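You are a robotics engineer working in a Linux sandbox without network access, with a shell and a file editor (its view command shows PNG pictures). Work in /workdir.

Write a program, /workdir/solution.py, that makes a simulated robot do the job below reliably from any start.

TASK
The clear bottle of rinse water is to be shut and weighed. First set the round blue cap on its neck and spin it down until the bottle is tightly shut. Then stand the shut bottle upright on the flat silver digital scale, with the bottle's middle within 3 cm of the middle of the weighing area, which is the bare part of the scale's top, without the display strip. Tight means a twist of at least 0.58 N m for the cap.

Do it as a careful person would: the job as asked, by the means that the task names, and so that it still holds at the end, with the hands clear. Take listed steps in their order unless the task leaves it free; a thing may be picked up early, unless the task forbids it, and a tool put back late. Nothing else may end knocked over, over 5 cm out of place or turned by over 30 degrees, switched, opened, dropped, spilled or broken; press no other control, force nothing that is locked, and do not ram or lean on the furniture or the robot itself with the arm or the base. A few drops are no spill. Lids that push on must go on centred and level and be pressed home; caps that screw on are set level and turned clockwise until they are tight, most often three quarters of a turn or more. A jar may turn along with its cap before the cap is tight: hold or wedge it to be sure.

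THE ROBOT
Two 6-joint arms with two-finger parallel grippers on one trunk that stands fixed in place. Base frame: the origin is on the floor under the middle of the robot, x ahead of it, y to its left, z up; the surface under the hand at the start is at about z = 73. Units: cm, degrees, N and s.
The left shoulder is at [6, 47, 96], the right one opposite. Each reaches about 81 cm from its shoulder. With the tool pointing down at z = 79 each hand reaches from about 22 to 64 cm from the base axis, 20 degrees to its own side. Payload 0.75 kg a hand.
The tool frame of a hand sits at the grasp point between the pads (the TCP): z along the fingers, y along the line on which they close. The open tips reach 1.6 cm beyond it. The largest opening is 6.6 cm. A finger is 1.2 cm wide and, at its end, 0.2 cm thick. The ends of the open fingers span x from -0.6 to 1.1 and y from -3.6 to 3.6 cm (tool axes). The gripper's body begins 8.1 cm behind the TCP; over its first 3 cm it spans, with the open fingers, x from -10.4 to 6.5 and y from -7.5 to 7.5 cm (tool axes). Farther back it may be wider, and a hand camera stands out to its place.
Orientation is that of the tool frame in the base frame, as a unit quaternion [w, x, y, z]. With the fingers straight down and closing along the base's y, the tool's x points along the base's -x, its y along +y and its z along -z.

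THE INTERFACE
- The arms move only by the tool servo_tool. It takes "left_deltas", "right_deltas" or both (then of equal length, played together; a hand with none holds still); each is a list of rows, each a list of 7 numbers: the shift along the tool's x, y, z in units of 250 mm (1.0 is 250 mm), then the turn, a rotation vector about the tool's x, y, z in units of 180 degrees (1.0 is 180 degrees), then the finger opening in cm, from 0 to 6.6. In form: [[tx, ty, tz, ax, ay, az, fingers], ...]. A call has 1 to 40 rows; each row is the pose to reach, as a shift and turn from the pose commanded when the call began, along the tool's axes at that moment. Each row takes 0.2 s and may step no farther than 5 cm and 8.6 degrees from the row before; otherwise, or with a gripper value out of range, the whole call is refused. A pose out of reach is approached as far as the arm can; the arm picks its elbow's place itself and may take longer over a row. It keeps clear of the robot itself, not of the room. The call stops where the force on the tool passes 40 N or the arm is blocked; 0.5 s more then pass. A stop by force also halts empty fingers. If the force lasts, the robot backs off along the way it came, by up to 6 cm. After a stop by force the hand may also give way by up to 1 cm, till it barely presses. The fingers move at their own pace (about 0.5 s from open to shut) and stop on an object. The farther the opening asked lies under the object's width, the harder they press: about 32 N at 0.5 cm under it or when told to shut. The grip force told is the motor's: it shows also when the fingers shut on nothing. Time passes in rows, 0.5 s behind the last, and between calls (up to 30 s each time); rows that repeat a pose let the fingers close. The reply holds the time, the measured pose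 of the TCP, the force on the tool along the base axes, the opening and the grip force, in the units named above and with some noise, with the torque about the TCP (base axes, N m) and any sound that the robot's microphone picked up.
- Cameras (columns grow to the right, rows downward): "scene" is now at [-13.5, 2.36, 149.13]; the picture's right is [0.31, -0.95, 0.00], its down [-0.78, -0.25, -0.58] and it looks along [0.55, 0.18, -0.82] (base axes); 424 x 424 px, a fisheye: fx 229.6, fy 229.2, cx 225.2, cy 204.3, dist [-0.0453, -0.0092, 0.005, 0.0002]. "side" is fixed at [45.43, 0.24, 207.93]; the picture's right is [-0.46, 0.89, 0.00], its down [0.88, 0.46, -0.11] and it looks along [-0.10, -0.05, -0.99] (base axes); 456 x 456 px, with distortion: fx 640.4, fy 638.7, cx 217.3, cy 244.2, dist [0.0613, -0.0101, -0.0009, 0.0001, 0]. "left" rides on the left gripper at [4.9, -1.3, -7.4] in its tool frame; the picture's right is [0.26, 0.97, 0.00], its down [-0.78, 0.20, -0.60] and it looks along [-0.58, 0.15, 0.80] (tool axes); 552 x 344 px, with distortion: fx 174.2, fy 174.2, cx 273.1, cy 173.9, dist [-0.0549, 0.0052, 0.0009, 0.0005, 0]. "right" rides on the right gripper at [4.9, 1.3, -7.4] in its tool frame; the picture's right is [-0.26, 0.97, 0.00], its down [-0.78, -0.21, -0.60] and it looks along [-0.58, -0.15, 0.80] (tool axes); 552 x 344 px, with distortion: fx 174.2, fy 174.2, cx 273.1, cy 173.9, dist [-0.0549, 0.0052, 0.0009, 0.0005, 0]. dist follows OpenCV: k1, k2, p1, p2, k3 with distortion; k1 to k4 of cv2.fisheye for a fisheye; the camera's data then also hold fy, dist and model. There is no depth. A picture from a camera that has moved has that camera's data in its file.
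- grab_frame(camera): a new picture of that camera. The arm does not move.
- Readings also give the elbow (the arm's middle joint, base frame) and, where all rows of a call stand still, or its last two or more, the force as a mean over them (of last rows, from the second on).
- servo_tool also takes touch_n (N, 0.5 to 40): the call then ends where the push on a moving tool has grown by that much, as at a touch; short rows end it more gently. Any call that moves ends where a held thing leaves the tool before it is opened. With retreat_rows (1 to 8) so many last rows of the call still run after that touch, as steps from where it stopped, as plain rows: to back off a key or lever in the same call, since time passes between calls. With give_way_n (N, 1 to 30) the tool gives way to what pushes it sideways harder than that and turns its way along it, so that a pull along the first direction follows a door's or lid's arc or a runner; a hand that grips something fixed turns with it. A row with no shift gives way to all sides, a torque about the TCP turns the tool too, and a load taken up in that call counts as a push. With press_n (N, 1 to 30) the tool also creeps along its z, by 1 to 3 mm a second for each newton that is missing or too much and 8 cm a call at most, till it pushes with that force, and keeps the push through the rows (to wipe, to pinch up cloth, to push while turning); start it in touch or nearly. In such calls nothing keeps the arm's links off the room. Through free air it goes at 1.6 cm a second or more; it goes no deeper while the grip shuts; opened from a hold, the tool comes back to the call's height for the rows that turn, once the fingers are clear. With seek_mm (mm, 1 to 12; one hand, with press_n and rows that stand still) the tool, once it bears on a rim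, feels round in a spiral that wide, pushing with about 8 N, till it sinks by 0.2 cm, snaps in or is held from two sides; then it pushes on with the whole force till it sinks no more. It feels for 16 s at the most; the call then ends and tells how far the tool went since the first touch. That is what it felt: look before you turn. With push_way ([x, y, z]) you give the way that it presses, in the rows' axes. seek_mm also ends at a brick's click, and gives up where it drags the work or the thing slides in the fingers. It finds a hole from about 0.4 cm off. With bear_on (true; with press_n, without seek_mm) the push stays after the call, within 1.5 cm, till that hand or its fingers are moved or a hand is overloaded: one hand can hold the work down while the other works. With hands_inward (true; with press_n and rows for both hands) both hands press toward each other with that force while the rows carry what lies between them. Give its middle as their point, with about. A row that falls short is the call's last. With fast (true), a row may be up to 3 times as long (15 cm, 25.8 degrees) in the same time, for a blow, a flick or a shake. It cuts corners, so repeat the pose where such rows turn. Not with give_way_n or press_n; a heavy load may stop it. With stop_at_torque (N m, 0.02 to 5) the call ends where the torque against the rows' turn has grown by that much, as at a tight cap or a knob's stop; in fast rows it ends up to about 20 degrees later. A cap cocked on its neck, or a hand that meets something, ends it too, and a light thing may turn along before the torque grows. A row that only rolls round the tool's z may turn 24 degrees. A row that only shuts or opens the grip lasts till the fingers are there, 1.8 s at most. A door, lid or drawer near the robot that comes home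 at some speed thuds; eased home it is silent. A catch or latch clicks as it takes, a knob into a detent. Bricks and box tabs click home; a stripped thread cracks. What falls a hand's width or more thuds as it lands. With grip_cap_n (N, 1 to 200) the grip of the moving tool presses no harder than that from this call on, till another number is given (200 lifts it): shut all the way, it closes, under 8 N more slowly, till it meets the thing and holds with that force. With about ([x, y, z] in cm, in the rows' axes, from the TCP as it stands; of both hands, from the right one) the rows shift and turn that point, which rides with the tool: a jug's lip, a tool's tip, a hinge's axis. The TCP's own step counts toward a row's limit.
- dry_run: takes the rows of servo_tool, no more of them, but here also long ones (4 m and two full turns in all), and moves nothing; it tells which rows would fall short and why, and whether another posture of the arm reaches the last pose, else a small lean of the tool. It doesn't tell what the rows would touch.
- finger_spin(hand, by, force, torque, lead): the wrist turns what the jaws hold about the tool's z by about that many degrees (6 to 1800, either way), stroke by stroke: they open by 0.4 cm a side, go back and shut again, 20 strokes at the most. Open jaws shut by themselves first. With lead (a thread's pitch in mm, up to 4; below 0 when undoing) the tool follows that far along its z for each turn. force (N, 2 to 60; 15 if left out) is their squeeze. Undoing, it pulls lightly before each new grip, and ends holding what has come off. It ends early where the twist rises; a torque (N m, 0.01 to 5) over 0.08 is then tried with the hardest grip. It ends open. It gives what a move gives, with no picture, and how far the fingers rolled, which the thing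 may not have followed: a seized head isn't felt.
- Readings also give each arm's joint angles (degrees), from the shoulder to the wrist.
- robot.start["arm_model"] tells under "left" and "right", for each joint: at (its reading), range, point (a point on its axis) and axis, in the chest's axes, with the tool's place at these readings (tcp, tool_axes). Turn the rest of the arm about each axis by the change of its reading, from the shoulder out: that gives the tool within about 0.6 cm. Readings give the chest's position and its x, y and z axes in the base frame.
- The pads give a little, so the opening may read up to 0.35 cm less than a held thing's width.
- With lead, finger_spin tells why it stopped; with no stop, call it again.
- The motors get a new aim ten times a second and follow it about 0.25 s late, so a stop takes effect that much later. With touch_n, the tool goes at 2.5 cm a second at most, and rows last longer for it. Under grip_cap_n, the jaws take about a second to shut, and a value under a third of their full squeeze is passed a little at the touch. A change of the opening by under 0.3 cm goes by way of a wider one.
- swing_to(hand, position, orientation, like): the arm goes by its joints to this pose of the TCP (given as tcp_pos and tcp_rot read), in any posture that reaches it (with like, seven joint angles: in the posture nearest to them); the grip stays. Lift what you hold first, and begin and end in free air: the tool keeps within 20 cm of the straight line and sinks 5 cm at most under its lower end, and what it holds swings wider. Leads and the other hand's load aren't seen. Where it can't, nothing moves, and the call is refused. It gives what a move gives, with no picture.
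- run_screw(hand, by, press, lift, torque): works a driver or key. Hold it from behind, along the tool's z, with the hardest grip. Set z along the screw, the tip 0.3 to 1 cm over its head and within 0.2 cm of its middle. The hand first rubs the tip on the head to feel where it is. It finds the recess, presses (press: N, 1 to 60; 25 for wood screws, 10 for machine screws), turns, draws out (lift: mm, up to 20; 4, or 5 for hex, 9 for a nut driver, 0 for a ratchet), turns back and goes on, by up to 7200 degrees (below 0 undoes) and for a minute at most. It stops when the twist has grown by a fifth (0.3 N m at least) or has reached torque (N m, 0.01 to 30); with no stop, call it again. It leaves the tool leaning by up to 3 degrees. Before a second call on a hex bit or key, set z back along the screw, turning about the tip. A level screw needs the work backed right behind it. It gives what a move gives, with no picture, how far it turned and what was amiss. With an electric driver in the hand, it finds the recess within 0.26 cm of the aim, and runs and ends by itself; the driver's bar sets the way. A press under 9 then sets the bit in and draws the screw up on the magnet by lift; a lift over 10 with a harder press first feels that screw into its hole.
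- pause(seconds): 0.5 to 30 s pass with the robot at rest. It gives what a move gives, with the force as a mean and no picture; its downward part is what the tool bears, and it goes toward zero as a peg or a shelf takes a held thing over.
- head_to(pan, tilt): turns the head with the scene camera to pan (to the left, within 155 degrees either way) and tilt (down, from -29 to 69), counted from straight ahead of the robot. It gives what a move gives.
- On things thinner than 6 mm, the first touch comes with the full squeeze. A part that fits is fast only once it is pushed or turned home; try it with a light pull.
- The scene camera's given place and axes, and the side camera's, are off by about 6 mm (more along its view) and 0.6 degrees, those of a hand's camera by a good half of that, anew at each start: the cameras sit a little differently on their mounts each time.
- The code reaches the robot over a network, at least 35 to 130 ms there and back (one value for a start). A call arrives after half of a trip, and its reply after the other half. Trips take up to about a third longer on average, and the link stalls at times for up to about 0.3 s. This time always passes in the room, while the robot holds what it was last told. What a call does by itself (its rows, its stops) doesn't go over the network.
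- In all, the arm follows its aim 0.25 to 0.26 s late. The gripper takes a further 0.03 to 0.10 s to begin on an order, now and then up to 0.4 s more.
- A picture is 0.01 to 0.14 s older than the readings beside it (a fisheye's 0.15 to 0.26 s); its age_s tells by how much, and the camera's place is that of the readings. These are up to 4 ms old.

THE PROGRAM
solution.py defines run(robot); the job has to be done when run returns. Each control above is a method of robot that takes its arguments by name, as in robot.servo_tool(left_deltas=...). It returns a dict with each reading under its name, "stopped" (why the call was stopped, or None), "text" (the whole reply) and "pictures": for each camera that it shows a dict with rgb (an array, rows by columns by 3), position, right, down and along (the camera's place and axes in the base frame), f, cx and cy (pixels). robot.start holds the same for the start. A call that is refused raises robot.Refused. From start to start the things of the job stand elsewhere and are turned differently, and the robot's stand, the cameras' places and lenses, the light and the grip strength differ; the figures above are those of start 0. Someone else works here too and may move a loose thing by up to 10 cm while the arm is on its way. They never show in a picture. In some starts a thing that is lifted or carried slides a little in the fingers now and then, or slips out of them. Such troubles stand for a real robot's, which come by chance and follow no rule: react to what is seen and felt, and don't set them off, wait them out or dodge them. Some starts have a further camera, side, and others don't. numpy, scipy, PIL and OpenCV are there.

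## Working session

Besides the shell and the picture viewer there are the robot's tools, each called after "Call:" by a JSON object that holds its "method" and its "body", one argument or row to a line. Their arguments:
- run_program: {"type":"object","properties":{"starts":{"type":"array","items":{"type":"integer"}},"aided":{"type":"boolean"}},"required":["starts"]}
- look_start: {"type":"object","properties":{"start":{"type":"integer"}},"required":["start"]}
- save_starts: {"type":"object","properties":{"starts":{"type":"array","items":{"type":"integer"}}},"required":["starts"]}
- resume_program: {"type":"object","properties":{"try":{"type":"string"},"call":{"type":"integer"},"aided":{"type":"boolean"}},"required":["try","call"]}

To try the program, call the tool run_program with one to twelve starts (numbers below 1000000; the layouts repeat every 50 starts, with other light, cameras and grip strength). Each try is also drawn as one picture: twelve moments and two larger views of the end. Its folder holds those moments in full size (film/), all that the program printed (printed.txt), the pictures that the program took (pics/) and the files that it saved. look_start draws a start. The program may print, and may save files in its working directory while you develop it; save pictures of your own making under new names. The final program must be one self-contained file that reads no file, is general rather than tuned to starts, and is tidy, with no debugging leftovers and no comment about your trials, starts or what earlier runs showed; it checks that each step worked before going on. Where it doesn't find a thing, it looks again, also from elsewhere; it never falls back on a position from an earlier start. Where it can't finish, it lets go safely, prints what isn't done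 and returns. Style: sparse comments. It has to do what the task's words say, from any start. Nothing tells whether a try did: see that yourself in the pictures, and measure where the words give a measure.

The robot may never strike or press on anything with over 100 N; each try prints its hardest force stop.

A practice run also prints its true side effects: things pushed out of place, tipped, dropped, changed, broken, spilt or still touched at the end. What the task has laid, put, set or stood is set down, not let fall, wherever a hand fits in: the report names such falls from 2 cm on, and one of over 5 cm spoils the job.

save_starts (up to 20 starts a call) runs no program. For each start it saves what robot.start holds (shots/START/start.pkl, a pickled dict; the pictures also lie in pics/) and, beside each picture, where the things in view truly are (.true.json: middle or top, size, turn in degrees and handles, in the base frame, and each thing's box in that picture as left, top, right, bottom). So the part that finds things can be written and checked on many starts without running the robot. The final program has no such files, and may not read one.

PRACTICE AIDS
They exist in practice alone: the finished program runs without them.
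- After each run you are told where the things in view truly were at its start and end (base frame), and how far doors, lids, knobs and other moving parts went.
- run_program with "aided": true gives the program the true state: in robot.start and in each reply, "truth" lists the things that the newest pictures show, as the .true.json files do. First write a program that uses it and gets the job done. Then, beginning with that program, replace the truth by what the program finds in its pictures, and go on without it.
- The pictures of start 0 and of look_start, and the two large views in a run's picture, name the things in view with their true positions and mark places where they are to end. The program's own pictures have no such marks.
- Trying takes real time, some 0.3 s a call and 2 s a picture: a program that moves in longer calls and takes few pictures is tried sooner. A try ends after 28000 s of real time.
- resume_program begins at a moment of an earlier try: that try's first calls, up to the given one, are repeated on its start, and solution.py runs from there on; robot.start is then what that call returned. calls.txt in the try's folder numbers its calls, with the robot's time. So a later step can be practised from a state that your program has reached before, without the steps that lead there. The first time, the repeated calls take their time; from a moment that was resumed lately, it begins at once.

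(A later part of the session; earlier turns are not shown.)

Call:
{"method": "run_program", "body": {
  "starts": [3006,3109,3219,3328,3430,3532]
}}

```text
start 3006: the program ran to its end; ended at 227 s after 144 calls; force stops 0; side effects: none; picture: runs/026_start3006/film.png
truly, at the start (base frame, cm): lab bottle middle [44.1, 5.0, 79.8], turned -98.0 degrees; digital scale pan top [39.3, -22.0, 74.8], turned -90.0 degrees; cap middle [34.0, 18.0, 74.3], turned -90.0 degrees; digital scale middle [37.5, -22.0, 73.9], turned -90.0 degrees; digital scale tare button middle [28.9, -27.5, 74.9], slid to -0.0 (shut 0.0, open 0.2); glass tube middle [55.0, -11.8, 78.8], turned -90.0 degrees; glass tube middle [70.3, 15.2, 101.0], turned -90.0 degrees; glass tube middle [55.0, -4.6, 78.8], turned -90.0 degrees; glass tube middle [70.3, 12.4, 101.0], turned -90.0 degrees; glass tube middle [70.3, 9.5, 101.0], turned -90.0 degrees; glass tube middle [70.3, 6.7, 101.0], turned -90.0 degrees; glass tube middle [70.3, 3.9, 101.0], turned -90.0 degrees; hex key middle [54.0, 9.0, 73.2], turned -70.0 degrees; glass tube middle [70.3, 1.0, 101.0], turned -90.0 degrees; blue tube stand middle [55.0, -12.0, 75.5], turned -90.0 degrees; glass tube middle [70.3, -1.8, 101.0], turned -90.0 degrees
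truly, at the end (base frame, cm): lab bottle middle [39.1, -22.3, 81.6], turned -115.0 degrees; digital scale pan top [39.3, -22.0, 74.8], turned -90.0 degrees; cap middle [39.1, -22.3, 87.7], turned -128.0 degrees; digital scale tare button middle [28.9, -27.5, 74.9], slid to -0.0 (shut 0.0, open 0.2); digital scale middle [37.5, -22.0, 73.9], turned -90.0 degrees; reject pot middle [56.5, -36.0, 77.3], turned -90.0 degrees; lint-free wipe middle [57.5, 33.7, 73.1], its own corners [[50.2, 41.6, 73.1], [49.8, 26.8, 73.2], [64.5, 26.1, 73.1], [64.9, 40.8, 73.1]], 100% lying open; feed button middle [55.0, -56.0, 79.8], slid to -0.0 (shut 0.0, open 0.4); pipette comb middle [55.0, 59.0, 81.5], turned -90.0 degrees; glass tube middle [70.5, -27.0, 95.5], turned -90.0 degrees; glass tube middle [55.0, -11.8, 78.8], turned -90.0 degrees; glass tube middle [70.5, -24.2, 95.5], turned -90.0 degrees; glass tube middle [70.5, -21.4, 95.5], turned -90.0 degrees; swap button middle [55.0, -62.0, 79.8], slid to -0.0 (shut 0.0, open 0.4); glass tube middle [73.5, -27.0, 95.5], turned -90.0 degrees; glass tube middle [70.5, -18.5, 95.5], turned -90.0 degrees
truly, parts that move: digital scale tare button slides from 0 (shut) to 2 (open) mm: -0 at the start, -0 to -0 on the way, -0 at the end; main switch turns from 0 (shut) to 90 (open) degrees: 90 at the start, 90 to 90 on the way, 90 at the end; middle left machine door turns from 0 (shut) to 100 (open) degrees: 0 at the start, 0 to 0 on the way, 0 at the end; far left machine door turns from 0 (shut) to 100 (open) degrees: 0 at the start, 0 to 0 on the way, 0 at the end; reset button slides from 0 (shut) to 4 (open) mm: -0 at the start, -0 to -0 on the way, -0 at the end; feed button slides from 0 (shut) to 4 (open) mm: -0 at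 the start, -0 to -0 on the way, -0 at the end; swap button slides from 0 (shut) to 4 (open) mm: -0 at the start, -0 to -0 on the way, -0 at the end

start 3109: the program ran to its end; ended at 258 s after 153 calls; force stops 0; side effects: none; picture: runs/026_start3109/film.png
truly, at the start (base frame, cm): lab bottle middle [35.2, 0.9, 79.8], turned 151.0 degrees; digital scale pan top [48.5, -16.0, 74.8], turned -90.0 degrees; digital scale tare button middle [38.1, -21.5, 74.9], slid to -0.0 (shut 0.0, open 0.2); digital scale middle [46.7, -16.0, 73.9], turned -90.0 degrees; cap middle [39.0, 18.0, 74.3], turned -90.0 degrees; glass tube middle [64.2, -5.8, 78.8], turned -90.0 degrees; glass tube middle [64.2, 1.4, 78.8], turned -90.0 degrees; glass tube middle [75.5, -15.7, 95.5], turned -90.0 degrees; glass tube middle [75.5, -12.8, 95.5], turned -90.0 degrees; glass tube middle [75.5, -18.5, 95.5], turned -90.0 degrees; blue tube stand middle [64.2, -6.0, 75.5], turned -90.0 degrees; glass tube middle [75.5, -10.0, 95.5], turned -90.0 degrees; glass tube middle [75.5, -21.3, 95.5], turned -90.0 degrees
truly, at the end (base frame, cm): lab bottle middle [48.1, -16.0, 81.6], turned 128.0 degrees; digital scale pan top [48.5, -16.0, 74.8], turned -90.0 degrees; cap middle [48.1, -16.0, 87.7], turned -132.0 degrees; digital scale tare button middle [38.1, -21.5, 74.9], slid to -0.0 (shut 0.0, open 0.2); digital scale middle [46.7, -16.0, 73.9], turned -90.0 degrees; lint-free wipe middle [62.5, 33.7, 73.1], its own corners [[55.2, 41.6, 73.1], [54.8, 26.9, 73.2], [69.5, 26.1, 73.1], [69.9, 40.8, 73.1]], 100% lying open; reject pot middle [65.7, -30.0, 77.3], turned -90.0 degrees; pipette comb middle [60.0, 59.0, 81.5], turned -90.0 degrees; swap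 button middle [60.0, -62.0, 79.8], slid to -0.0 (shut 0.0, open 0.4); glass tube middle [75.5, -27.0, 95.5], turned -90.0 degrees; glass tube middle [75.5, -24.2, 95.5], turned -90.0 degrees; glass tube middle [75.5, -21.3, 95.5], turned -90.0 degrees; hex key middle [63.2, 15.0, 73.2], turned -70.0 degrees; glass tube middle [75.5, -18.5, 95.5], turned -90.0 degrees; glass tube middle [78.6, -27.0, 95.5], turned -90.0 degrees; glass tube middle [78.6, -24.2, 95.5], turned -90.0 degrees
truly, parts that move: digital scale tare button slides from 0 (shut) to 2 (open) mm: -0 at the start, -0 to -0 on the way, -0 at the end; middle left machine door turns from 0 (shut) to 100 (open) degrees: 0 at the start, 0 to 0 on the way, 0 at the end; far left machine door turns from 0 (shut) to 100 (open) degrees: 0 at the start, 0 to 0 on the way, 0 at the end; reset button slides from 0 (shut) to 4 (open) mm: -0 at the start, -0 to -0 on the way, -0 at the end; main switch turns from 0 (shut) to 90 (open) degrees: 90 at the start, 90 to 90 on the way, 90 at the end; swap button slides from 0 (shut) to 4 (open) mm: -0 at the start, -0 to -0 on the way, -0 at the end

start 3219: the program ran to its end; ended at 234 s after 140 calls; force stops 0; side effects: none; picture: runs/026_start3219/film.png
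truly, at the start (base frame, cm): lab bottle middle [47.3, -5.8, 79.8], turned 65.0 degrees; digital scale pan top [45.3, -21.0, 74.8], turned -90.0 degrees; cap middle [34.0, 13.0, 74.3], turned -90.0 degrees; digital scale tare button middle [34.9, -26.5, 74.9], slid to -0.0 (shut 0.0, open 0.2); digital scale middle [43.5, -21.0, 73.9], turned -90.0 degrees; glass tube middle [61.0, -3.6, 78.8], turned -90.0 degrees; glass tube middle [70.3, 7.4, 101.0], turned -90.0 degrees; glass tube middle [70.3, 10.2, 101.0], turned -90.0 degrees; glass tube middle [70.3, 4.5, 101.0], turned -90.0 degrees; hex key middle [60.0, 10.0, 73.2], turned -70.0 degrees; glass tube middle [70.3, 1.7, 101.0], turned -90.0 degrees; glass tube middle [70.5, -23.5, 95.5], turned -90.0 degrees; glass tube middle [70.5, -20.7, 95.5], turned -90.0 degrees; glass tube middle [70.5, -26.4, 95.5], turned -90.0 degrees; glass tube middle [70.3, -1.1, 101.0], turned -90.0 degrees; glass tube middle [70.5, -17.8, 95.5], turned -90.0 degrees
truly, at the end (base frame, cm): lab bottle middle [45.0, -21.0, 81.6], turned 55.0 degrees; digital scale pan top [45.3, -21.0, 74.8], turned -90.0 degrees; cap middle [45.0, -21.0, 87.7], turned -131.0 degrees; digital scale tare button middle [34.9, -26.5, 74.9], slid to -0.0 (shut 0.0, open 0.2); digital scale middle [43.5, -21.0, 73.9], turned -90.0 degrees; pipette comb middle [55.0, 54.0, 81.5], turned -90.0 degrees; reset button middle [55.0, -55.0, 79.8], slid to -0.0 (shut 0.0, open 0.4); reject pot middle [62.5, -35.0, 77.3], turned -90.0 degrees; lint-free wipe middle [57.5, 28.7, 73.1], its own corners [[50.2, 36.6, 73.1], [49.8, 21.8, 73.2], [64.5, 21.1, 73.1], [64.9, 35.8, 73.1]], 100% lying open; glass tube middle [70.5, -32.0, 95.5], turned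 -90.0 degrees; glass tube middle [70.5, -29.2, 95.5], turned -90.0 degrees; glass tube middle [70.5, -26.4, 95.5], turned -90.0 degrees; feed button middle [55.0, -61.0, 79.8], slid to -0.0 (shut 0.0, open 0.4); glass tube middle [70.5, -23.5, 95.5], turned -90.0 degrees; main switch middle [63.2, -55.5, 80.4], turned to 90.0 degrees (shut 0.0, open 90.0); glass tube middle [73.5, -32.0, 95.5], turned -90.0 degrees
truly, parts that move: digital scale tare button slides from 0 (shut) to 2 (open) mm: -0 at the start, -0 to -0 on the way, -0 at the end; main switch turns from 0 (shut) to 90 (open) degrees: 90 at the start, 90 to 90 on the way, 90 at the end; far left machine door turns from 0 (shut) to 100 (open) degrees: 0 at the start, 0 to 0 on the way, 0 at the end; reset button slides from 0 (shut) to 4 (open) mm: -0 at the start, -0 to -0 on the way, -0 at the end; feed button slides from 0 (shut) to 4 (open) mm: -0 at the start, -0 to -0 on the way, -0 at the end

start 3328: the program ran to its end; ended at 275 s after 177 calls; force stops 0; side effects: none; picture: runs/026_start3328/film.png
truly, at the start (base frame, cm): lab bottle middle [32.5, -12.7, 79.8], turned 110.0 degrees; digital scale pan top [44.3, -36.2, 74.8], turned -90.0 degrees; cap middle [39.0, 8.0, 74.3], turned -90.0 degrees; hex key middle [59.0, -5.2, 73.2], turned -70.0 degrees; digital scale tare button middle [33.9, -41.7, 74.9], slid to -0.0 (shut 0.0, open 0.2); digital scale middle [42.5, -36.2, 73.9], turned -90.0 degrees; glass tube middle [60.0, -18.8, 78.8], turned -90.0 degrees; glass tube middle [60.0, -26.0, 78.8], turned -90.0 degrees; glass tube middle [75.3, 2.4, 101.0], turned -90.0 degrees; glass tube middle [75.3, -0.5, 101.0], turned -90.0 degrees; glass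 tube middle [75.3, 5.2, 101.0], turned -90.0 degrees; glass tube middle [75.3, -3.3, 101.0], turned -90.0 degrees; glass tube middle [75.3, -6.1, 101.0], turned -90.0 degrees; glass tube middle [75.5, -31.3, 95.5], turned -90.0 degrees; glass tube middle [75.5, -34.2, 95.5], turned -90.0 degrees; glass tube middle [75.3, -9.0, 101.0], turned -90.0 degrees
truly, at the end (base frame, cm): lab bottle middle [44.6, -36.2, 81.6], turned 67.0 degrees; digital scale pan top [44.3, -36.2, 74.8], turned -90.0 degrees; cap middle [44.6, -36.2, 87.7], turned -117.0 degrees; digital scale tare button middle [33.9, -41.7, 74.9], slid to -0.0 (shut 0.0, open 0.2); digital scale middle [42.5, -36.2, 73.9], turned -90.0 degrees; glass tube middle [60.0, -26.0, 78.8], turned -90.0 degrees; pipette comb middle [60.0, 49.0, 81.5], turned -90.0 degrees; blue tube stand middle [60.0, -26.2, 75.5], turned -90.0 degrees; glass tube middle [60.0, -18.8, 78.8], turned -90.0 degrees; reject pot middle [61.5, -50.2, 77.3], turned -90.0 degrees; lint-free wipe middle [62.5, 23.7, 73.1], its own corners [[55.2, 31.6, 73.1], [54.8, 16.9, 73.2], [69.5, 16.1, 73.1], [69.9, 30.8, 73.1]], 100% lying open; glass tube middle [75.5, -37.0, 95.5], turned -90.0 degrees; glass tube middle [75.5, -34.2, 95.5], turned -90.0 degrees; glass tube middle [75.5, -31.3, 95.5], turned -90.0 degrees; glass tube middle [75.5, -28.5, 95.5], turned -90.0 degrees; glass tube middle [75.5, -25.7, 95.5], turned -90.0 degrees
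truly, parts that move: digital scale tare button slides from 0 (shut) to 2 (open) mm: -0 at the start, -0 to -0 on the way, -0 at the end; middle left machine door turns from 0 (shut) to 100 (open) degrees: 0 at the start, 0 to 0 on the way, 0 at the end; far left machine door turns from 0 (shut) to 100 (open) degrees: 0 at the start, 0 to 0 on the way, 0 at the end; reset button slides from 0 (shut) to 4 (open) mm: -0 at the start, -0 to -0 on the way, -0 at the end; feed button slides from 0 (shut) to 4 (open) mm: -0 at the start, -0 to -0 on the way, -0 at the end

start 3430: the program ran to its end; ended at 237 s after 142 calls; force stops 0; side effects: none; picture: runs/026_start3430/film.png
truly, at the start (base frame, cm): lab bottle middle [37.6, -6.0, 79.8], turned -158.0 degrees; digital scale pan top [39.3, -36.3, 74.8], turned -90.0 degrees; cap middle [34.0, 8.0, 74.3], turned -90.0 degrees; glass tube middle [55.0, -26.1, 78.8], turned -90.0 degrees; glass tube middle [55.0, -18.9, 78.8], turned -90.0 degrees; digital scale middle [37.5, -36.3, 73.9], turned -90.0 degrees; blue tube stand middle [55.0, -26.3, 75.5], turned -90.0 degrees; hex key middle [54.0, -5.3, 73.2], turned -70.0 degrees; digital scale tare button middle [28.9, -41.8, 74.9], slid to -0.0 (shut 0.0, open 0.2); glass tube middle [70.5, -22.8, 95.5], turned -90.0 degrees; glass tube middle [70.5, -25.7, 95.5], turned -90.0 degrees; glass tube middle [70.5, -20.0, 95.5], turned -90.0 degrees; glass tube middle [70.5, -28.5, 95.5], turned -90.0 degrees; glass tube middle [70.5, -31.4, 95.5], turned -90.0 degrees; glass tube middle [70.5, -34.2, 95.5], turned -90.0 degrees; glass tube middle [70.3, -11.8, 101.0], turned -90.0 degrees
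truly, at the end (base frame, cm): lab bottle middle [39.4, -36.7, 81.6], turned 169.0 degrees; digital scale pan top [39.3, -36.3, 74.8], turned -90.0 degrees; cap middle [39.4, -36.7, 87.7], turned -149.0 degrees; digital scale middle [37.5, -36.3, 73.9], turned -90.0 degrees; digital scale tare button middle [28.9, -41.8, 74.9], slid to -0.0 (shut 0.0, open 0.2); glass tube middle [55.0, -26.1, 78.8], turned -90.0 degrees; pipette comb middle [55.0, 49.0, 81.5], turned -90.0 degrees; blue tube stand middle [55.0, -26.3, 75.5], turned -90.0 degrees; glass tube middle [55.0, -18.9, 78.8], turned -90.0 degrees; reject pot middle [56.5, -50.3, 77.3], turned -90.0 degrees; glass tube middle [70.5, -37.0, 95.5], turned -90.0 degrees; glass tube middle [70.5, -34.2, 95.5], turned -90.0 degrees; glass tube middle [70.5, -31.4, 95.5], turned -90.0 degrees; reset button middle [55.0, -60.0, 79.8], slid to -0.0 (shut 0.0, open 0.4); glass tube middle [70.5, -28.5, 95.5], turned -90.0 degrees; lint-free wipe middle [57.5, 23.7, 73.1], its own corners [[50.2, 31.6, 73.1], [49.8, 16.8, 73.2], [64.5, 16.1, 73.1], [64.9, 30.8, 73.1]], 100% lying open
truly, parts that move: digital scale tare button slides from 0 (shut) to 2 (open) mm: -0 at the start, -0 to -0 on the way, -0 at the end; far left machine door turns from 0 (shut) to 100 (open) degrees: 0 at the start, 0 to 0 on the way, 0 at the end; reset button slides from 0 (shut) to 4 (open) mm: -0 at the start, -0 to -0 on the way, -0 at the end

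start 3532: the program ran to its end; ended at 224 s after 144 calls; force stops 0; side effects: none; picture: runs/026_start3532/film.png
truly, at the start (base frame, cm): lab bottle middle [55.4, -12.1, 79.8], turned 59.0 degrees; digital scale pan top [49.3, -28.2, 74.8], turned -90.0 degrees; cap middle [44.0, 13.0, 74.3], turned -90.0 degrees; digital scale tare button middle [38.9, -33.7, 74.9], slid to -0.0 (shut 0.0, open 0.2); digital scale middle [47.5, -28.2, 73.9], turned -90.0 degrees; glass tube middle [65.0, -18.0, 78.8], turned -90.0 degrees; hex key middle [64.0, 2.8, 73.2], turned -70.0 degrees; glass tube middle [65.0, -10.8, 78.8], turned -90.0 degrees; blue tube stand middle [65.0, -18.2, 75.5], turned -90.0 degrees; reject pot middle [66.5, -42.2, 77.3], turned -90.0 degrees; glass tube middle [80.5, -29.2, 95.5], turned -90.0 degrees; glass tube middle [80.5, -26.4, 95.5], turned -90.0 degrees; glass tube middle [80.5, -32.0, 95.5], turned -90.0 degrees; glass tube middle [80.5, -23.5, 95.5], turned -90.0 degrees; glass tube middle [80.5, -20.7, 95.5], turned -90.0 degrees; glass tube middle [80.5, -17.8, 95.5], turned -90.0 degrees
truly, at the end (base frame, cm): lab bottle middle [49.3, -28.1, 81.6], turned 40.0 degrees; digital scale pan top [49.3, -28.2, 74.8], turned -90.0 degrees; cap middle [49.3, -28.1, 87.7], turned -142.0 degrees; digital scale tare button middle [38.9, -33.7, 74.9], slid to -0.0 (shut 0.0, open 0.2); digital scale middle [47.5, -28.2, 73.9], turned -90.0 degrees; reject pot middle [66.5, -42.2, 77.3], turned -90.0 degrees; glass tube middle [65.0, -18.0, 78.8], turned -90.0 degrees; pipette comb middle [65.0, 54.0, 81.5], turned -90.0 degrees; blue tube stand middle [65.0, -18.2, 75.5], turned -90.0 degrees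; lint-free wipe middle [67.5, 28.7, 73.1], its own corners [[60.2, 36.6, 73.1], [59.8, 21.8, 73.2], [74.5, 21.1, 73.1], [74.9, 35.8, 73.1]], 100% lying open; glass tube middle [65.0, -10.8, 78.8], turned -90.0 degrees; glass tube middle [80.5, -32.0, 95.5], turned -90.0 degrees; glass tube middle [80.5, -29.2, 95.5], turned -90.0 degrees; glass tube middle [80.5, -26.4, 95.5], turned -90.0 degrees; glass tube middle [80.5, -23.5, 95.5], turned -90.0 degrees
truly, parts that move: digital scale tare button slides from 0 (shut) to 2 (open) mm: -0 at the start, -0 to -0 on the way, -0 at the end; main switch turns from 0 (shut) to 90 (open) degrees: 90 at the start, 90 to 90 on the way, 90 at the end; middle left machine door turns from 0 (shut) to 100 (open) degrees: 0 at the start, 0 to 0 on the way, 0 at the end; far left machine door turns from 0 (shut) to 100 (open) degrees: 0 at the start, 0 to 0 on the way, 0 at the end; reset button slides from 0 (shut) to 4 (open) mm: -0 at the start, -0 to -0 on the way, -0 at the end; feed button slides from 0 (shut) to 4 (open) mm: -0 at the start, -0 to -0 on the way, -0 at the end
```

Call:
{"method": "run_program", "body": {
  "starts": [40,41,42,43,44,45,46,47,48,49]
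}}

```text
start 40: the program ran to its end; ended at 248 s after 141 calls; force stops 0; side effects: none; picture: runs/027_start40/film.png
truly, at the start (base frame, cm): lab bottle middle [42.4, -2.1, 79.8], turned 144.0 degrees; digital scale pan top [47.8, -26.0, 74.8], turned -90.0 degrees; digital scale tare button middle [37.4, -31.5, 74.9], slid to -0.0 (shut 0.0, open 0.2); digital scale middle [46.0, -26.0, 73.9], turned -90.0 degrees; cap middle [39.0, 8.0, 74.3], turned -90.0 degrees; glass tube middle [63.5, -15.8, 78.8], turned -90.0 degrees; glass tube middle [63.5, -8.6, 78.8], turned -90.0 degrees; blue tube stand middle [63.5, -16.0, 75.5], turned -90.0 degrees; glass tube middle [75.5, -20.0, 95.5], turned -90.0 degrees; glass tube middle [75.5, -22.8, 95.5], turned -90.0 degrees; glass tube middle [75.5, -25.7, 95.5], turned -90.0 degrees; glass tube middle [75.3, -11.8, 101.0], turned -90.0 degrees; glass tube middle [75.5, -28.5, 95.5], turned -90.0 degrees; hex key middle [62.5, 5.0, 73.2], turned -70.0 degrees; glass tube middle [75.3, -9.0, 101.0], turned -90.0 degrees; glass tube middle [75.5, -31.4, 95.5], turned -90.0 degrees
truly, at the end (base frame, cm): lab bottle middle [47.5, -26.3, 81.6], turned 121.0 degrees; digital scale pan top [47.8, -26.0, 74.8], turned -90.0 degrees; cap middle [47.5, -26.3, 87.7], turned 143.0 degrees; digital scale tare button middle [37.4, -31.5, 74.9], slid to -0.0 (shut 0.0, open 0.2); digital scale middle [46.0, -26.0, 73.9], turned -90.0 degrees; pipette comb middle [60.0, 49.0, 81.5], turned -90.0 degrees; reject pot middle [65.0, -40.0, 77.3], turned -90.0 degrees; glass tube middle [63.5, -15.8, 78.8], turned -90.0 degrees; lint-free wipe middle [62.5, 23.7, 73.1], its own corners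 [[55.2, 31.6, 73.1], [54.8, 16.8, 73.2], [69.5, 16.1, 73.1], [69.9, 30.8, 73.1]], 100% lying open; glass tube middle [75.5, -37.0, 95.5], turned -90.0 degrees; glass tube middle [75.5, -34.2, 95.5], turned -90.0 degrees; glass tube middle [75.5, -31.4, 95.5], turned -90.0 degrees; glass tube middle [75.5, -28.5, 95.5], turned -90.0 degrees; glass tube middle [75.5, -25.7, 95.5], turned -90.0 degrees; blue tube stand middle [63.5, -16.0, 75.5], turned -90.0 degrees; glass tube middle [75.5, -22.8, 95.5], turned -90.0 degrees
truly, parts that move: digital scale tare button slides from 0 (shut) to 2 (open) mm: -0 at the start, -0 to -0 on the way, -0 at the end; middle left machine door turns from 0 (shut) to 100 (open) degrees: 0 at the start, 0 to 0 on the way, 0 at the end; far left machine door turns from 0 (shut) to 100 (open) degrees: 0 at the start, 0 to 0 on the way, 0 at the end; reset button slides from 0 (shut) to 4 (open) mm: -0 at the start, -0 to -0 on the way, -0 at the end

start 41: the program ran to its end; ended at 217 s after 142 calls; force stops 0; side effects: none; picture: runs/027_start41/film.png
truly, at the start (base frame, cm): lab bottle middle [41.2, -3.9, 79.8], turned 97.0 degrees; digital scale pan top [43.0, -21.0, 74.8], turned -90.0 degrees; cap middle [34.0, 13.0, 74.3], turned -90.0 degrees; digital scale tare button middle [32.6, -26.5, 74.9], slid to -0.0 (shut 0.0, open 0.2); glass tube middle [58.7, -3.6, 78.8], turned -90.0 degrees; glass tube middle [70.3, 7.4, 101.0], turned -90.0 degrees; glass tube middle [70.3, 10.2, 101.0], turned -90.0 degrees; glass tube middle [70.3, 4.5, 101.0], turned -90.0 degrees; glass tube middle [70.3, 1.7, 101.0], turned -90.0 degrees; glass tube middle [70.3, -1.1, 101.0], turned -90.0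 degrees; digital scale middle [41.2, -21.0, 73.9], turned -90.0 degrees; hex key middle [57.7, 10.0, 73.2], turned -70.0 degrees; glass tube middle [70.3, -4.0, 101.0], turned -90.0 degrees; glass tube middle [58.7, -10.8, 78.8], turned -90.0 degrees; glass tube middle [70.3, -6.8, 101.0], turned -90.0 degrees; blue tube stand middle [58.7, -11.0, 75.5], turned -90.0 degrees
truly, at the end (base frame, cm): lab bottle middle [43.0, -21.5, 81.6], turned 81.0 degrees; cap middle [43.0, -21.5, 87.7], turned -134.0 degrees; digital scale tare button middle [32.6, -26.5, 74.9], slid to -0.0 (shut 0.0, open 0.2); digital scale middle [41.2, -21.0, 73.9], turned -90.0 degrees; reject pot middle [60.2, -35.0, 77.3], turned -90.0 degrees; pipette comb middle [55.0, 54.0, 81.5], turned -90.0 degrees; reset button middle [55.0, -55.0, 79.8], slid to -0.0 (shut 0.0, open 0.4); lint-free wipe middle [57.5, 28.7, 73.1], its own corners [[50.2, 36.6, 73.1], [49.8, 21.8, 73.2], [64.5, 21.1, 73.1], [64.9, 35.8, 73.1]], 100% lying open; glass tube middle [70.5, -32.0, 95.5], turned -90.0 degrees; glass tube middle [70.5, -29.2, 95.5], turned -90.0 degrees; glass tube middle [70.5, -26.4, 95.5], turned -90.0 degrees; feed button middle [55.0, -61.0, 79.8], slid to -0.0 (shut 0.0, open 0.4); glass tube middle [70.5, -23.5, 95.5], turned -90.0 degrees; main switch middle [63.2, -55.5, 80.4], turned to 90.0 degrees (shut 0.0, open 90.0); glass tube middle [73.5, -32.0, 95.5], turned -90.0 degrees; glass tube middle [70.5, -20.7, 95.5], turned -90.0 degrees
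truly, parts that move: digital scale tare button slides from 0 (shut) to 2 (open) mm: -0 at the start, -0 to -0 on the way, -0 at the end; main switch turns from 0 (shut) to 90 (open) degrees: 90 at the start, 90 to 90 on the way, 90 at the end; far left machine door turns from 0 (shut) to 100 (open) degrees: 0 at the start, 0 to 0 on the way, 0 at the end; reset button slides from 0 (shut) to 4 (open) mm: -0 at the start, -0 to -0 on the way, -0 at the end; feed button slides from 0 (shut) to 4 (open) mm: -0 at the start, -0 to -0 on the way, -0 at the end

start 42: the program ran to its end; ended at 243 s after 152 calls; force stops 0; side effects: none; picture: runs/027_start42/film.png
truly, at the start (base frame, cm): lab bottle middle [49.1, 1.0, 79.8], turned -110.0 degrees; digital scale pan top [49.3, -29.2, 74.8], turned -90.0 degrees; cap middle [44.0, 13.0, 74.3], turned -90.0 degrees; digital scale tare button middle [38.9, -34.7, 74.9], slid to -0.0 (shut 0.0, open 0.2); hex key middle [64.0, 1.8, 73.2], turned -70.0 degrees; digital scale middle [47.5, -29.2, 73.9], turned -90.0 degrees
truly, at the end (base frame, cm): lab bottle middle [49.5, -28.9, 81.6], turned -137.0 degrees; digital scale pan top [49.3, -29.2, 74.8], turned -90.0 degrees; cap middle [49.5, -28.9, 87.7], turned 111.0 degrees; digital scale tare button middle [38.9, -34.7, 74.9], slid to -0.0 (shut 0.0, open 0.2); digital scale middle [47.5, -29.2, 73.9], turned -90.0 degrees; reject pot middle [66.5, -43.2, 77.3], turned -90.0 degrees; glass tube middle [65.0, -19.0, 78.8], turned -90.0 degrees; pipette comb middle [65.0, 54.0, 81.5], turned -90.0 degrees; blue tube stand middle [65.0, -19.2, 75.5], turned -90.0 degrees; lint-free wipe middle [67.5, 28.7, 73.1], its own corners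 [[60.2, 36.6, 73.1], [59.8, 21.8, 73.2], [74.5, 21.1, 73.1], [74.9, 35.8, 73.1]], 100% lying open; glass tube middle [65.0, -11.8, 78.8], turned -90.0 degrees; glass tube middle [80.5, -32.0, 95.5], turned -90.0 degrees; glass tube middle [80.5, -29.2, 95.5], turned -90.0 degrees; glass tube middle [80.5, -26.4, 95.5], turned -90.0 degrees; glass tube middle [80.5, -23.5, 95.5], turned -90.0 degrees
truly, parts that move: digital scale tare button slides from 0 (shut) to 2 (open) mm: -0 at the start, -0 to -0 on the way, -0 at the end; main switch turns from 0 (shut) to 90 (open) degrees: 90 at the start, 90 to 90 on the way, 90 at the end; middle left machine door turns from 0 (shut) to 100 (open) degrees: 0 at the start, 0 to 0 on the way, 0 at the end; far left machine door turns from 0 (shut) to 100 (open) degrees: 0 at the start, 0 to 0 on the way, 0 at the end; reset button slides from 0 (shut) to 4 (open) mm: -0 at the start, -0 to -0 on the way, -0 at the end; feed button slides from 0 (shut) to 4 (open) mm: -0 at the start, -0 to -0 on the way, -0 at the end

start 43: the program ran to its end; ended at 239 s after 155 calls; force stops 0; side effects: none; picture: runs/027_start43/film.png
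truly, at the start (base frame, cm): lab bottle middle [47.2, -0.8, 79.8], turned -28.0 degrees; digital scale pan top [47.1, -16.0, 74.8], turned -90.0 degrees; digital scale tare button middle [36.7, -21.5, 74.9], slid to -0.0 (shut 0.0, open 0.2); digital scale middle [45.3, -16.0, 73.9], turned -90.0 degrees; cap middle [39.0, 18.0, 74.3], turned -90.0 degrees; glass tube middle [62.8, -5.8, 78.8], turned -90.0 degrees; glass tube middle [62.8, 1.4, 78.8], turned -90.0 degrees; blue tube stand middle [62.8, -6.0, 75.5], turned -90.0 degrees; glass tube middle [75.5, -12.8, 95.5], turned -90.0 degrees; glass tube middle [75.5, -15.7, 95.5], turned -90.0 degrees; glass tube middle [75.5, -10.0, 95.5], turned -90.0 degrees; glass tube middle [75.5, -18.5, 95.5], turned -90.0 degrees; glass tube middle [75.5, -21.3, 95.5], turned -90.0 degrees; glass tube middle [75.3, 15.2, 101.0], turned -90.0 degrees; glass tube middle [75.3, -1.8, 101.0], turned -90.0 degrees; glass tube middle [75.3, 12.4, 101.0], turned -90.0 degrees
truly, at the end (base frame, cm): lab bottle middle [48.0, -18.0, 81.6], turned -42.0 degrees; digital scale pan top [47.5, -18.7, 74.8], turned -85.0 degrees; cap middle [48.0, -18.0, 87.7], turned -130.0 degrees; digital scale tare button middle [37.7, -25.1, 74.9], slid to -0.0 (shut 0.0, open 0.2); digital scale middle [45.8, -18.9, 73.9], turned -85.0 degrees; reject pot middle [64.3, -30.0, 77.3], turned -90.0 degrees; lint-free wipe middle [62.5, 33.7, 73.1], its own corners [[55.2, 41.6, 73.1], [54.8, 26.9, 73.2], [69.5, 26.1, 73.1], [69.9, 40.8, 73.1]], 100% lying open; pipette comb middle [60.0, 59.0, 81.5], turned -90.0 degrees; main switch middle [68.2, -50.5, 80.4], turned to 90.0 degrees (shut 0.0, open 90.0); swap button middle [60.0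, -62.0, 79.8], slid to -0.0 (shut 0.0, open 0.4); glass tube middle [75.5, -27.0, 95.5], turned -90.0 degrees; glass tube middle [75.5, -24.2, 95.5], turned -90.0 degrees; glass tube middle [75.5, -21.3, 95.5], turned -90.0 degrees; hex key middle [61.8, 15.0, 73.2], turned -70.0 degrees; glass tube middle [75.5, -18.5, 95.5], turned -90.0 degrees; glass tube middle [78.6, -27.0, 95.5], turned -90.0 degrees
truly, parts that move: digital scale tare button slides from 0 (shut) to 2 (open) mm: -0 at the start, -0 to -0 on the way, -0 at the end; reset button slides from 0 (shut) to 4 (open) mm: -0 at the start, -0 to -0 on the way, -0 at the end; middle left machine door turns from 0 (shut) to 100 (open) degrees: 0 at the start, 0 to 0 on the way, 0 at the end; far left machine door turns from 0 (shut) to 100 (open) degrees: 0 at the start, 0 to 0 on the way, 0 at the end; feed button slides from 0 (shut) to 4 (open) mm: -0 at the start, -0 to -0 on the way, -0 at the end; main switch turns from 0 (shut) to 90 (open) degrees: 90 at the start, 90 to 90 on the way, 90 at the end; swap button slides from 0 (shut) to 4 (open) mm: -0 at the start, -0 to -0 on the way, -0 at the end

start 44: the program ran to its end; ended at 265 s after 173 calls; force stops 0; side effects: none; picture: runs/027_start44/film.png
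truly, at the start (base frame, cm): lab bottle middle [42.5, -3.0, 79.8], turned 23.0 degrees; digital scale pan top [49.1, -21.0, 74.8], turned -90.0 degrees; cap middle [39.0, 13.0, 74.3], turned -90.0 degrees; digital scale tare button middle [38.7, -26.5, 74.9], slid to -0.0 (shut 0.0, open 0.2); digital scale middle [47.3, -21.0, 73.9], turned -90.0 degrees; glass tube middle [64.8, -10.8, 78.8], turned -90.0 degrees; glass tube middle [64.8, -3.6, 78.8], turned -90.0 degrees; hex key middle [63.8, 10.0, 73.2], turned -70.0 degrees; blue tube stand middle [64.8, -11.0, 75.5], turned -90.0 degrees; lint-free wipe middle [62.5, 28.7, 73.1], its own corners [[55.2, 36.6, 73.1], [54.8, 21.9, 73.2], [69.5, 21.1, 73.1], [69.9, 35.8, 73.1]], 100% lying open; glass tube middle [75.3, 10.2, 101.0], turned -90.0 degrees; glass tube middle [75.5, -17.8, 95.5], turned -90.0 degrees; glass tube middle [75.5, -15.0, 95.5], turned -90.0 degrees; glass tube middle [75.5, -20.7, 95.5], turned -90.0 degrees; glass tube middle [75.3, 7.4, 101.0], turned -90.0 degrees; glass tube middle [75.5, -23.5, 95.5], turned -90.0 degrees
truly, at the end (base frame, cm): lab bottle middle [48.7, -21.3, 81.6], turned 11.0 degrees; digital scale pan top [49.1, -21.0, 74.8], turned -90.0 degrees; cap middle [48.7, -21.3, 87.7], turned -111.0 degrees; digital scale tare button middle [38.7, -26.5, 74.9], slid to -0.0 (shut 0.0, open 0.2); digital scale middle [47.3, -21.0, 73.9], turned -90.0 degrees; pipette comb middle [60.0, 54.0, 81.5], turned -90.0 degrees; reject pot middle [66.3, -35.0, 77.3], turned -90.0 degrees; lint-free wipe middle [62.5, 28.7, 73.1], its own corners [[55.2, 36.6, 73.1], [54.8, 21.9, 73.2], [69.5, 21.1, 73.1], [69.9, 35.8, 73.1]], 100% lying open; feed button middle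 [60.0, -61.0, 79.8], slid to -0.0 (shut 0.0, open 0.4); glass tube middle [75.5, -32.0, 95.5], turned -90.0 degrees; glass tube middle [75.5, -29.2, 95.5], turned -90.0 degrees; glass tube middle [75.5, -26.3, 95.5], turned -90.0 degrees; glass tube middle [75.5, -23.5, 95.5], turned -90.0 degrees; main switch middle [68.2, -55.5, 80.4], turned to 90.0 degrees (shut 0.0, open 90.0); glass tube middle [75.5, -20.7, 95.5], turned -90.0 degrees; glass tube middle [64.8, -10.8, 78.8], turned -90.0 degrees
truly, parts that move: digital scale tare button slides from 0 (shut) to 2 (open) mm: -0 at the start, -0 to -0 on the way, -0 at the end; main switch turns from 0 (shut) to 90 (open) degrees: 90 at the start, 90 to 90 on the way, 90 at the end; middle left machine door turns from 0 (shut) to 100 (open) degrees: 0 at the start, 0 to 0 on the way, 0 at the end; far left machine door turns from 0 (shut) to 100 (open) degrees: 0 at the start, 0 to 0 on the way, 0 at the end; reset button slides from 0 (shut) to 4 (open) mm: -0 at the start, -0 to -0 on the way, -0 at the end; feed button slides from 0 (shut) to 4 (open) mm: -0 at the start, -0 to -0 on the way, -0 at the end
Setback: the right arm stopped in row 10 (right hand): the held thing left the tool; the commanded pose is now the measured one

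start 45: the program ran to its end; ended at 254 s after 171 calls; force stops 0; side effects: none; picture: runs/027_start45/film.png
truly, at the start (base frame, cm): lab bottle middle [36.3, 9.1, 79.8], turned 107.0 degrees; digital scale pan top [39.5, -16.0, 74.8], turned -90.0 degrees; digital scale middle [37.7, -16.0, 73.9], turned -90.0 degrees; glass tube middle [55.2, -5.8, 78.8], turned -90.0 degrees; glass tube middle [55.2, 1.4, 78.8], turned -90.0 degrees; digital scale tare button middle [29.1, -21.5, 74.9], slid to -0.0 (shut 0.0, open 0.2); cap middle [39.0, 18.0, 74.3], turned -90.0 degrees; blue tube stand middle [55.2, -6.0, 75.5], turned -90.0 degrees; hex key middle [54.2, 15.0, 73.2], turned -70.0 degrees; reject pot middle [56.7, -30.0, 77.3], turned -90.0 degrees; glass tube middle [75.3, -1.8, 101.0], turned -90.0 degrees; glass tube middle [75.3, 15.2, 101.0], turned -90.0 degrees; glass tube middle [75.3, 1.0, 101.0], turned -90.0 degrees; glass tube middle [75.5, -10.0, 95.5], turned -90.0 degrees; glass tube middle [75.5, -12.8, 95.5], turned -90.0 degrees; glass tube middle [75.3, 12.4, 101.0], turned -90.0 degrees
truly, at the end (base frame, cm): lab bottle middle [39.6, -16.0, 81.6], turned 82.0 degrees; digital scale pan top [39.5, -16.0, 74.8], turned -90.0 degrees; cap middle [39.6, -16.0, 87.7], turned 167.0 degrees; digital scale tare button middle [29.1, -21.5, 74.9], slid to -0.0 (shut 0.0, open 0.2); reject pot middle [56.7, -30.0, 77.3], turned -90.0 degrees; digital scale middle [37.7, -16.0, 73.9], turned -90.0 degrees; lint-free wipe middle [62.5, 33.7, 73.1], its own corners [[55.2, 41.6, 73.1], [54.8, 26.9, 73.2], [69.5, 26.1, 73.1], [69.9, 40.8, 73.1]], 100% lying open; pipette comb middle [60.0, 59.0, 81.5], turned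 -90.0 degrees; hex key middle [54.2, 15.0, 73.2], turned -70.0 degrees; swap button middle [60.0, -62.0, 79.8], slid to -0.0 (shut 0.0, open 0.4); glass tube middle [75.5, -27.0, 95.5], turned -90.0 degrees; glass tube middle [55.2, -5.8, 78.8], turned -90.0 degrees; glass tube middle [75.5, -24.2, 95.5], turned -90.0 degrees; glass tube middle [75.5, -21.3, 95.5], turned -90.0 degrees; blue tube stand middle [55.2, -6.0, 75.5], turned -90.0 degrees; glass tube middle [75.5, -18.5, 95.5], turned -90.0 degrees
truly, parts that move: digital scale tare button slides from 0 (shut) to 2 (open) mm: -0 at the start, -0 to -0 on the way, -0 at the end; main switch turns from 0 (shut) to 90 (open) degrees: 90 at the start, 90 to 90 on the way, 90 at the end; middle left machine door turns from 0 (shut) to 100 (open) degrees: 0 at the start, 0 to 0 on the way, 0 at the end; far left machine door turns from 0 (shut) to 100 (open) degrees: 0 at the start, 0 to 0 on the way, 0 at the end; reset button slides from 0 (shut) to 4 (open) mm: -0 at the start, -0 to -0 on the way, -0 at the end; feed button slides from 0 (shut) to 4 (open) mm: -0 at the start, -0 to -0 on the way, -0 at the end; swap button slides from 0 (shut) to 4 (open) mm: -0 at the start, -0 to -0 on the way, -0 at the end

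start 46: the program ran to its end; ended at 222 s after 143 calls; force stops 0; side effects: none; picture: runs/027_start46/film.png
truly, at the start (base frame, cm): lab bottle middle [49.7, -4.0, 79.8], turned 175.0 degrees; digital scale pan top [43.5, -21.0, 74.8], turned -90.0 degrees; cap middle [44.0, 13.0, 74.3], turned -90.0 degrees; digital scale tare button middle [33.1, -26.5, 74.9], slid to -0.0 (shut 0.0, open 0.2); digital scale middle [41.7, -21.0, 73.9], turned -90.0 degrees; glass tube middle [59.2, -10.8, 78.8], turned -90.0 degrees; hex key middle [58.2, 10.0, 73.2], turned -70.0 degrees; glass tube middle [59.2, -3.6, 78.8], turned -90.0 degrees; blue tube stand middle [59.2, -11.0, 75.5], turned -90.0 degrees; reject pot middle [60.7, -35.0, 77.3], turned -90.0 degrees
truly, at the end (base frame, cm): lab bottle middle [43.3, -20.8, 81.6], turned 163.0 degrees; digital scale pan top [43.5, -21.0, 74.8], turned -90.0 degrees; cap middle [43.3, -20.8, 87.7], turned -127.0 degrees; digital scale tare button middle [33.1, -26.5, 74.9], slid to -0.0 (shut 0.0, open 0.2); digital scale middle [41.7, -21.0, 73.9], turned -90.0 degrees; reject pot middle [60.7, -35.0, 77.3], turned -90.0 degrees; pipette comb middle [65.0, 54.0, 81.5], turned -90.0 degrees; reset button middle [65.0, -55.0, 79.8], slid to -0.0 (shut 0.0, open 0.4); glass tube middle [59.2, -10.8, 78.8], turned -90.0 degrees; lint-free wipe middle [67.5, 28.7, 73.1], its own corners [[60.2, 36.6, 73.1], [59.8, 21.9, 73.2], [74.5, 21.1, 73.1], [74.9, 35.8, 73.1]], 100% lying open; blue tube stand middle [59.2, -11.0, 75.5], turned -90.0 degrees; hex key middle [58.2, 10.0, 73.2], turned -70.0 degrees; glass tube middle [59.2, -3.6, 78.8], turned -90.0 degrees; glass tube middle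 [80.5, -32.0, 95.5], turned -90.0 degrees; glass tube middle [80.5, -29.2, 95.5], turned -90.0 degrees; glass tube middle [80.5, -26.3, 95.5], turned -90.0 degrees
truly, parts that move: digital scale tare button slides from 0 (shut) to 2 (open) mm: -0 at the start, -0 to -0 on the way, -0 at the end; main switch turns from 0 (shut) to 90 (open) degrees: 90 at the start, 90 to 90 on the way, 90 at the end; swap button slides from 0 (shut) to 4 (open) mm: -0 at the start, -0 to -0 on the way, -0 at the end; middle left machine door turns from 0 (shut) to 100 (open) degrees: 0 at the start, 0 to 0 on the way, 0 at the end; far left machine door turns from 0 (shut) to 100 (open) degrees: 0 at the start, 0 to 0 on the way, 0 at the end; reset button slides from 0 (shut) to 4 (open) mm: -0 at the start, -0 to -0 on the way, -0 at the end; feed button slides from 0 (shut) to 4 (open) mm: -0 at the start, -0 to -0 on the way, -0 at the end

start 47: the program ran to its end; ended at 310 s after 192 calls; force stops 0; side effects: none; picture: runs/027_start47/film.png
truly, at the start (base frame, cm): lab bottle middle [49.8, 4.6, 79.8], turned 77.0 degrees; digital scale pan top [44.1, -21.0, 74.8], turned -90.0 degrees; cap middle [44.0, 13.0, 74.3], turned -90.0 degrees; digital scale middle [42.3, -21.0, 73.9], turned -90.0 degrees; digital scale tare button middle [33.7, -26.5, 74.9], slid to -0.0 (shut 0.0, open 0.2); glass tube middle [59.8, -10.8, 78.8], turned -90.0 degrees; glass tube middle [59.8, -3.6, 78.8], turned -90.0 degrees; hex key middle [58.8, 10.0, 73.2], turned -70.0 degrees; blue tube stand middle [59.8, -11.0, 75.5], turned -90.0 degrees
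truly, at the end (base frame, cm): lab bottle middle [44.3, -20.8, 81.6], turned 51.0 degrees; digital scale pan top [44.1, -21.0, 74.8], turned -90.0 degrees; cap middle [44.3, -20.8, 87.7], turned 37.0 degrees; digital scale tare button middle [33.7, -26.5, 74.9], slid to -0.0 (shut 0.0, open 0.2); digital scale middle [42.3, -21.0, 73.9], turned -90.0 degrees; reject pot middle [61.3, -35.0, 77.3], turned -90.0 degrees; pipette comb middle [65.0, 54.0, 81.5], turned -90.0 degrees; glass tube middle [59.8, -10.8, 78.8], turned -90.0 degrees; lint-free wipe middle [67.5, 28.7, 73.1], its own corners [[60.2, 36.6, 73.1], [59.8, 21.8, 73.2], [74.5, 21.1, 73.1], [74.9, 35.8, 73.1]], 100% lying open; blue tube stand middle [59.8, -11.0, 75.5], turned -90.0 degrees; hex key middle [58.8, 10.0, 73.2], turned -70.0 degrees; glass tube middle [59.8, -3.6, 78.8], turned -90.0 degrees; glass tube middle [80.5, -32.0, 95.5], turned -90.0 degrees; glass tube middle [80.5, -29.2, 95.5], turned -90.0 degrees; main switch middle [73.2, -55.5, 80.4], turned to 90.0 degrees (shut 0.0, open 90.0); glass tube middle [80.5, -26.4, 95.5], turned -90.0 degrees
truly, parts that move: digital scale tare button slides from 0 (shut) to 2 (open) mm: -0 at the start, -0 to -0 on the way, -0 at the end; main switch turns from 0 (shut) to 90 (open) degrees: 90 at the start, 90 to 90 on the way, 90 at the end; middle left machine door turns from 0 (shut) to 100 (open) degrees: 0 at the start, 0 to 0 on the way, 0 at the end; far left machine door turns from 0 (shut) to 100 (open) degrees: 0 at the start, 0 to 0 on the way, 0 at the end; reset button slides from 0 (shut) to 4 (open) mm: -0 at the start, -0 to -0 on the way, -0 at the end; feed button slides from 0 (shut) to 4 (open) mm: -0 at the start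, -0 to -0 on the way, -0 at the end

start 48: the program ran to its end; ended at 233 s after 144 calls; force stops 0; side effects: none; picture: runs/027_start48/film.png
truly, at the start (base frame, cm): lab bottle middle [50.6, -19.4, 79.8], turned 54.0 degrees; digital scale pan top [44.3, -36.5, 74.8], turned -90.0 degrees; cap middle [39.0, 8.0, 74.3], turned -90.0 degrees; digital scale middle [42.5, -36.5, 73.9], turned -90.0 degrees; digital scale tare button middle [33.9, -42.0, 74.9], slid to -0.0 (shut 0.0, open 0.2); glass tube middle [60.0, -26.3, 78.8], turned -90.0 degrees; reject pot middle [61.5, -50.4, 77.3], turned -90.0 degrees; glass tube middle [60.0, -19.1, 78.8], turned -90.0 degrees; blue tube stand middle [60.0, -26.5, 75.5], turned -90.0 degrees; glass tube middle [75.5, -37.0, 95.5], turned -90.0 degrees; glass tube middle [75.5, -34.2, 95.5], turned -90.0 degrees; glass tube middle [75.5, -31.3, 95.5], turned -90.0 degrees; glass tube middle [75.5, -28.5, 95.5], turned -90.0 degrees; hex key middle [59.0, -5.5, 73.2], turned -70.0 degrees; glass tube middle [75.5, -25.7, 95.5], turned -90.0 degrees; glass tube middle [78.6, -37.0, 95.5], turned -90.0 degrees
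truly, at the end (base frame, cm): lab bottle middle [44.6, -36.9, 81.6], turned 36.0 degrees; digital scale pan top [44.3, -36.5, 74.8], turned -90.0 degrees; cap middle [44.6, -36.9, 87.7], turned -134.0 degrees; digital scale tare button middle [33.9, -42.0, 74.9], slid to -0.0 (shut 0.0, open 0.2); digital scale middle [42.5, -36.5, 73.9], turned -90.0 degrees; glass tube middle [60.0, -26.3, 78.8], turned -90.0 degrees; pipette comb middle [60.0, 49.0, 81.5], turned -90.0 degrees; blue tube stand middle [60.0, -26.5, 75.5], turned -90.0 degrees; glass tube middle [60.0, -19.1, 78.8], turned -90.0 degrees; reject pot middle [61.5, -50.4, 77.3], turned -90.0 degrees; reset button middle [60.0, -60.0, 79.8], slid to -0.0 (shut 0.0, open 0.4); lint-free wipe middle [62.5, 23.7, 73.1], its own corners [[55.2, 31.6, 73.1], [54.8, 16.9, 73.2], [69.5, 16.1, 73.1], [69.9, 30.8, 73.1]], 100% lying open; glass tube middle [75.5, -37.0, 95.5], turned -90.0 degrees; glass tube middle [75.5, -34.2, 95.5], turned -90.0 degrees; glass tube middle [75.5, -31.3, 95.5], turned -90.0 degrees; glass tube middle [75.5, -28.5, 95.5], turned -90.0 degrees
truly, parts that move: digital scale tare button slides from 0 (shut) to 2 (open) mm: -0 at the start, -0 to -0 on the way, -0 at the end; middle left machine door turns from 0 (shut) to 100 (open) degrees: 0 at the start, 0 to 0 on the way, 0 at the end; far left machine door turns from 0 (shut) to 100 (open) degrees: 0 at the start, 0 to 0 on the way, 0 at the end; reset button slides from 0 (shut) to 4 (open) mm: -0 at the start, -0 to -0 on the way, -0 at the end; feed button slides from 0 (shut) to 4 (open) mm: -0 at the start, -0 to -0 on the way, -0 at the end

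start 49: the program ran to its end; ended at 233 s after 144 calls; force stops 0; side effects: none; picture: runs/027_start49/film.png
truly, at the start (base frame, cm): lab bottle middle [39.7, -13.3, 79.8], turned 140.0 degrees; digital scale pan top [44.3, -31.0, 74.8], turned -90.0 degrees; cap middle [39.0, 8.0, 74.3], turned -90.0 degrees; digital scale tare button middle [33.9, -36.5, 74.9], slid to -0.0 (shut 0.0, open 0.2); digital scale middle [42.5, -31.0, 73.9], turned -90.0 degrees; hex key middle [59.0, 0.0, 73.2], turned -70.0 degrees; glass tube middle [60.0, -13.6, 78.8], turned -90.0 degrees; glass tube middle [60.0, -20.8, 78.8], turned -90.0 degrees; glass tube middle [75.3, 5.2, 101.0], turned -90.0 degrees; glass tube middle [75.3, 2.4, 101.0], turned -90.0 degrees; glass tube middle [75.3, -0.5, 101.0], turned -90.0 degrees; glass tube middle [75.3, -3.3, 101.0], turned -90.0 degrees; blue tube stand middle [60.0, -21.0, 75.5], turned -90.0 degrees; lint-free wipe middle [62.5, 23.7, 73.1], its own corners [[55.2, 31.6, 73.1], [54.8, 16.9, 73.2], [69.5, 16.1, 73.1], [69.9, 30.8, 73.1]], 100% lying open; glass tube middle [75.3, -6.1, 101.0], turned -90.0 degrees; reject pot middle [61.5, -45.0, 77.3], turned -90.0 degrees
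truly, at the end (base frame, cm): lab bottle middle [44.7, -30.2, 81.6], turned 118.0 degrees; digital scale pan top [44.3, -31.0, 74.8], turned -90.0 degrees; cap middle [44.7, -30.2, 87.7], turned -140.0 degrees; digital scale tare button middle [33.9, -36.5, 74.9], slid to -0.0 (shut 0.0, open 0.2); digital scale middle [42.5, -31.0, 73.9], turned -90.0 degrees; pipette comb middle [60.0, 49.0, 81.5], turned -90.0 degrees; glass tube middle [60.0, -20.8, 78.8], turned -90.0 degrees; reject pot middle [61.5, -45.0, 77.3], turned -90.0 degrees; blue tube stand middle [60.0, -21.0, 75.5], turned -90.0 degrees; glass tube middle [60.0, -13.6, 78.8], turned -90.0 degrees; lint-free wipe middle [62.5, 23.7, 73.1], its own corners [[55.2, 31.6, 73.1], [54.8, 16.9, 73.2], [69.5, 16.1, 73.1], [69.9, 30.8, 73.1]], 100% lying open; reset button middle [60.0, -60.0, 79.8], slid to -0.0 (shut 0.0, open 0.4); glass tube middle [75.5, -37.0, 95.5], turned -90.0 degrees; glass tube middle [75.5, -34.2, 95.5], turned -90.0 degrees; glass tube middle [75.5, -31.3, 95.5], turned -90.0 degrees; glass tube middle [75.5, -28.5, 95.5], turned -90.0 degrees
truly, parts that move: digital scale tare button slides from 0 (shut) to 2 (open) mm: -0 at the start, -0 to -0 on the way, -0 at the end; middle left machine door turns from 0 (shut) to 100 (open) degrees: 0 at the start, 0 to 0 on the way, 0 at the end; far left machine door turns from 0 (shut) to 100 (open) degrees: 0 at the start, 0 to 0 on the way, 0 at the end; reset button slides from 0 (shut) to 4 (open) mm: -0 at the start, -0 to -0 on the way, -0 at the end
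```

```bash
cd /workdir; ls runs/026_start3532; wc runs/026_start3532/calls.txt; sed -n 95,112p runs/026_start3532/calls.txt | cut -c1-260
```

```text
calls.txt
film
film.png
pics
printed.txt
solution.py
 144  576 3129 runs/026_start3532/calls.txt
95 152.0 s servo_tool
96 152.9 s servo_tool
97 153.7 s servo_tool
98 154.5 s servo_tool
99 155.3 s servo_tool
100 156.3 s servo_tool
101 157.1 s servo_tool
102 158.9 s servo_tool
103 160.9 s servo_tool
104 162.5 s servo_tool
105 163.7 s servo_tool
106 165.7 s servo_tool
107 166.7 s servo_tool
108 167.9 s servo_tool
109 169.1 s servo_tool
110 172.1 s servo_tool
111 173.3 s servo_tool
112 175.0 s servo_tool
```

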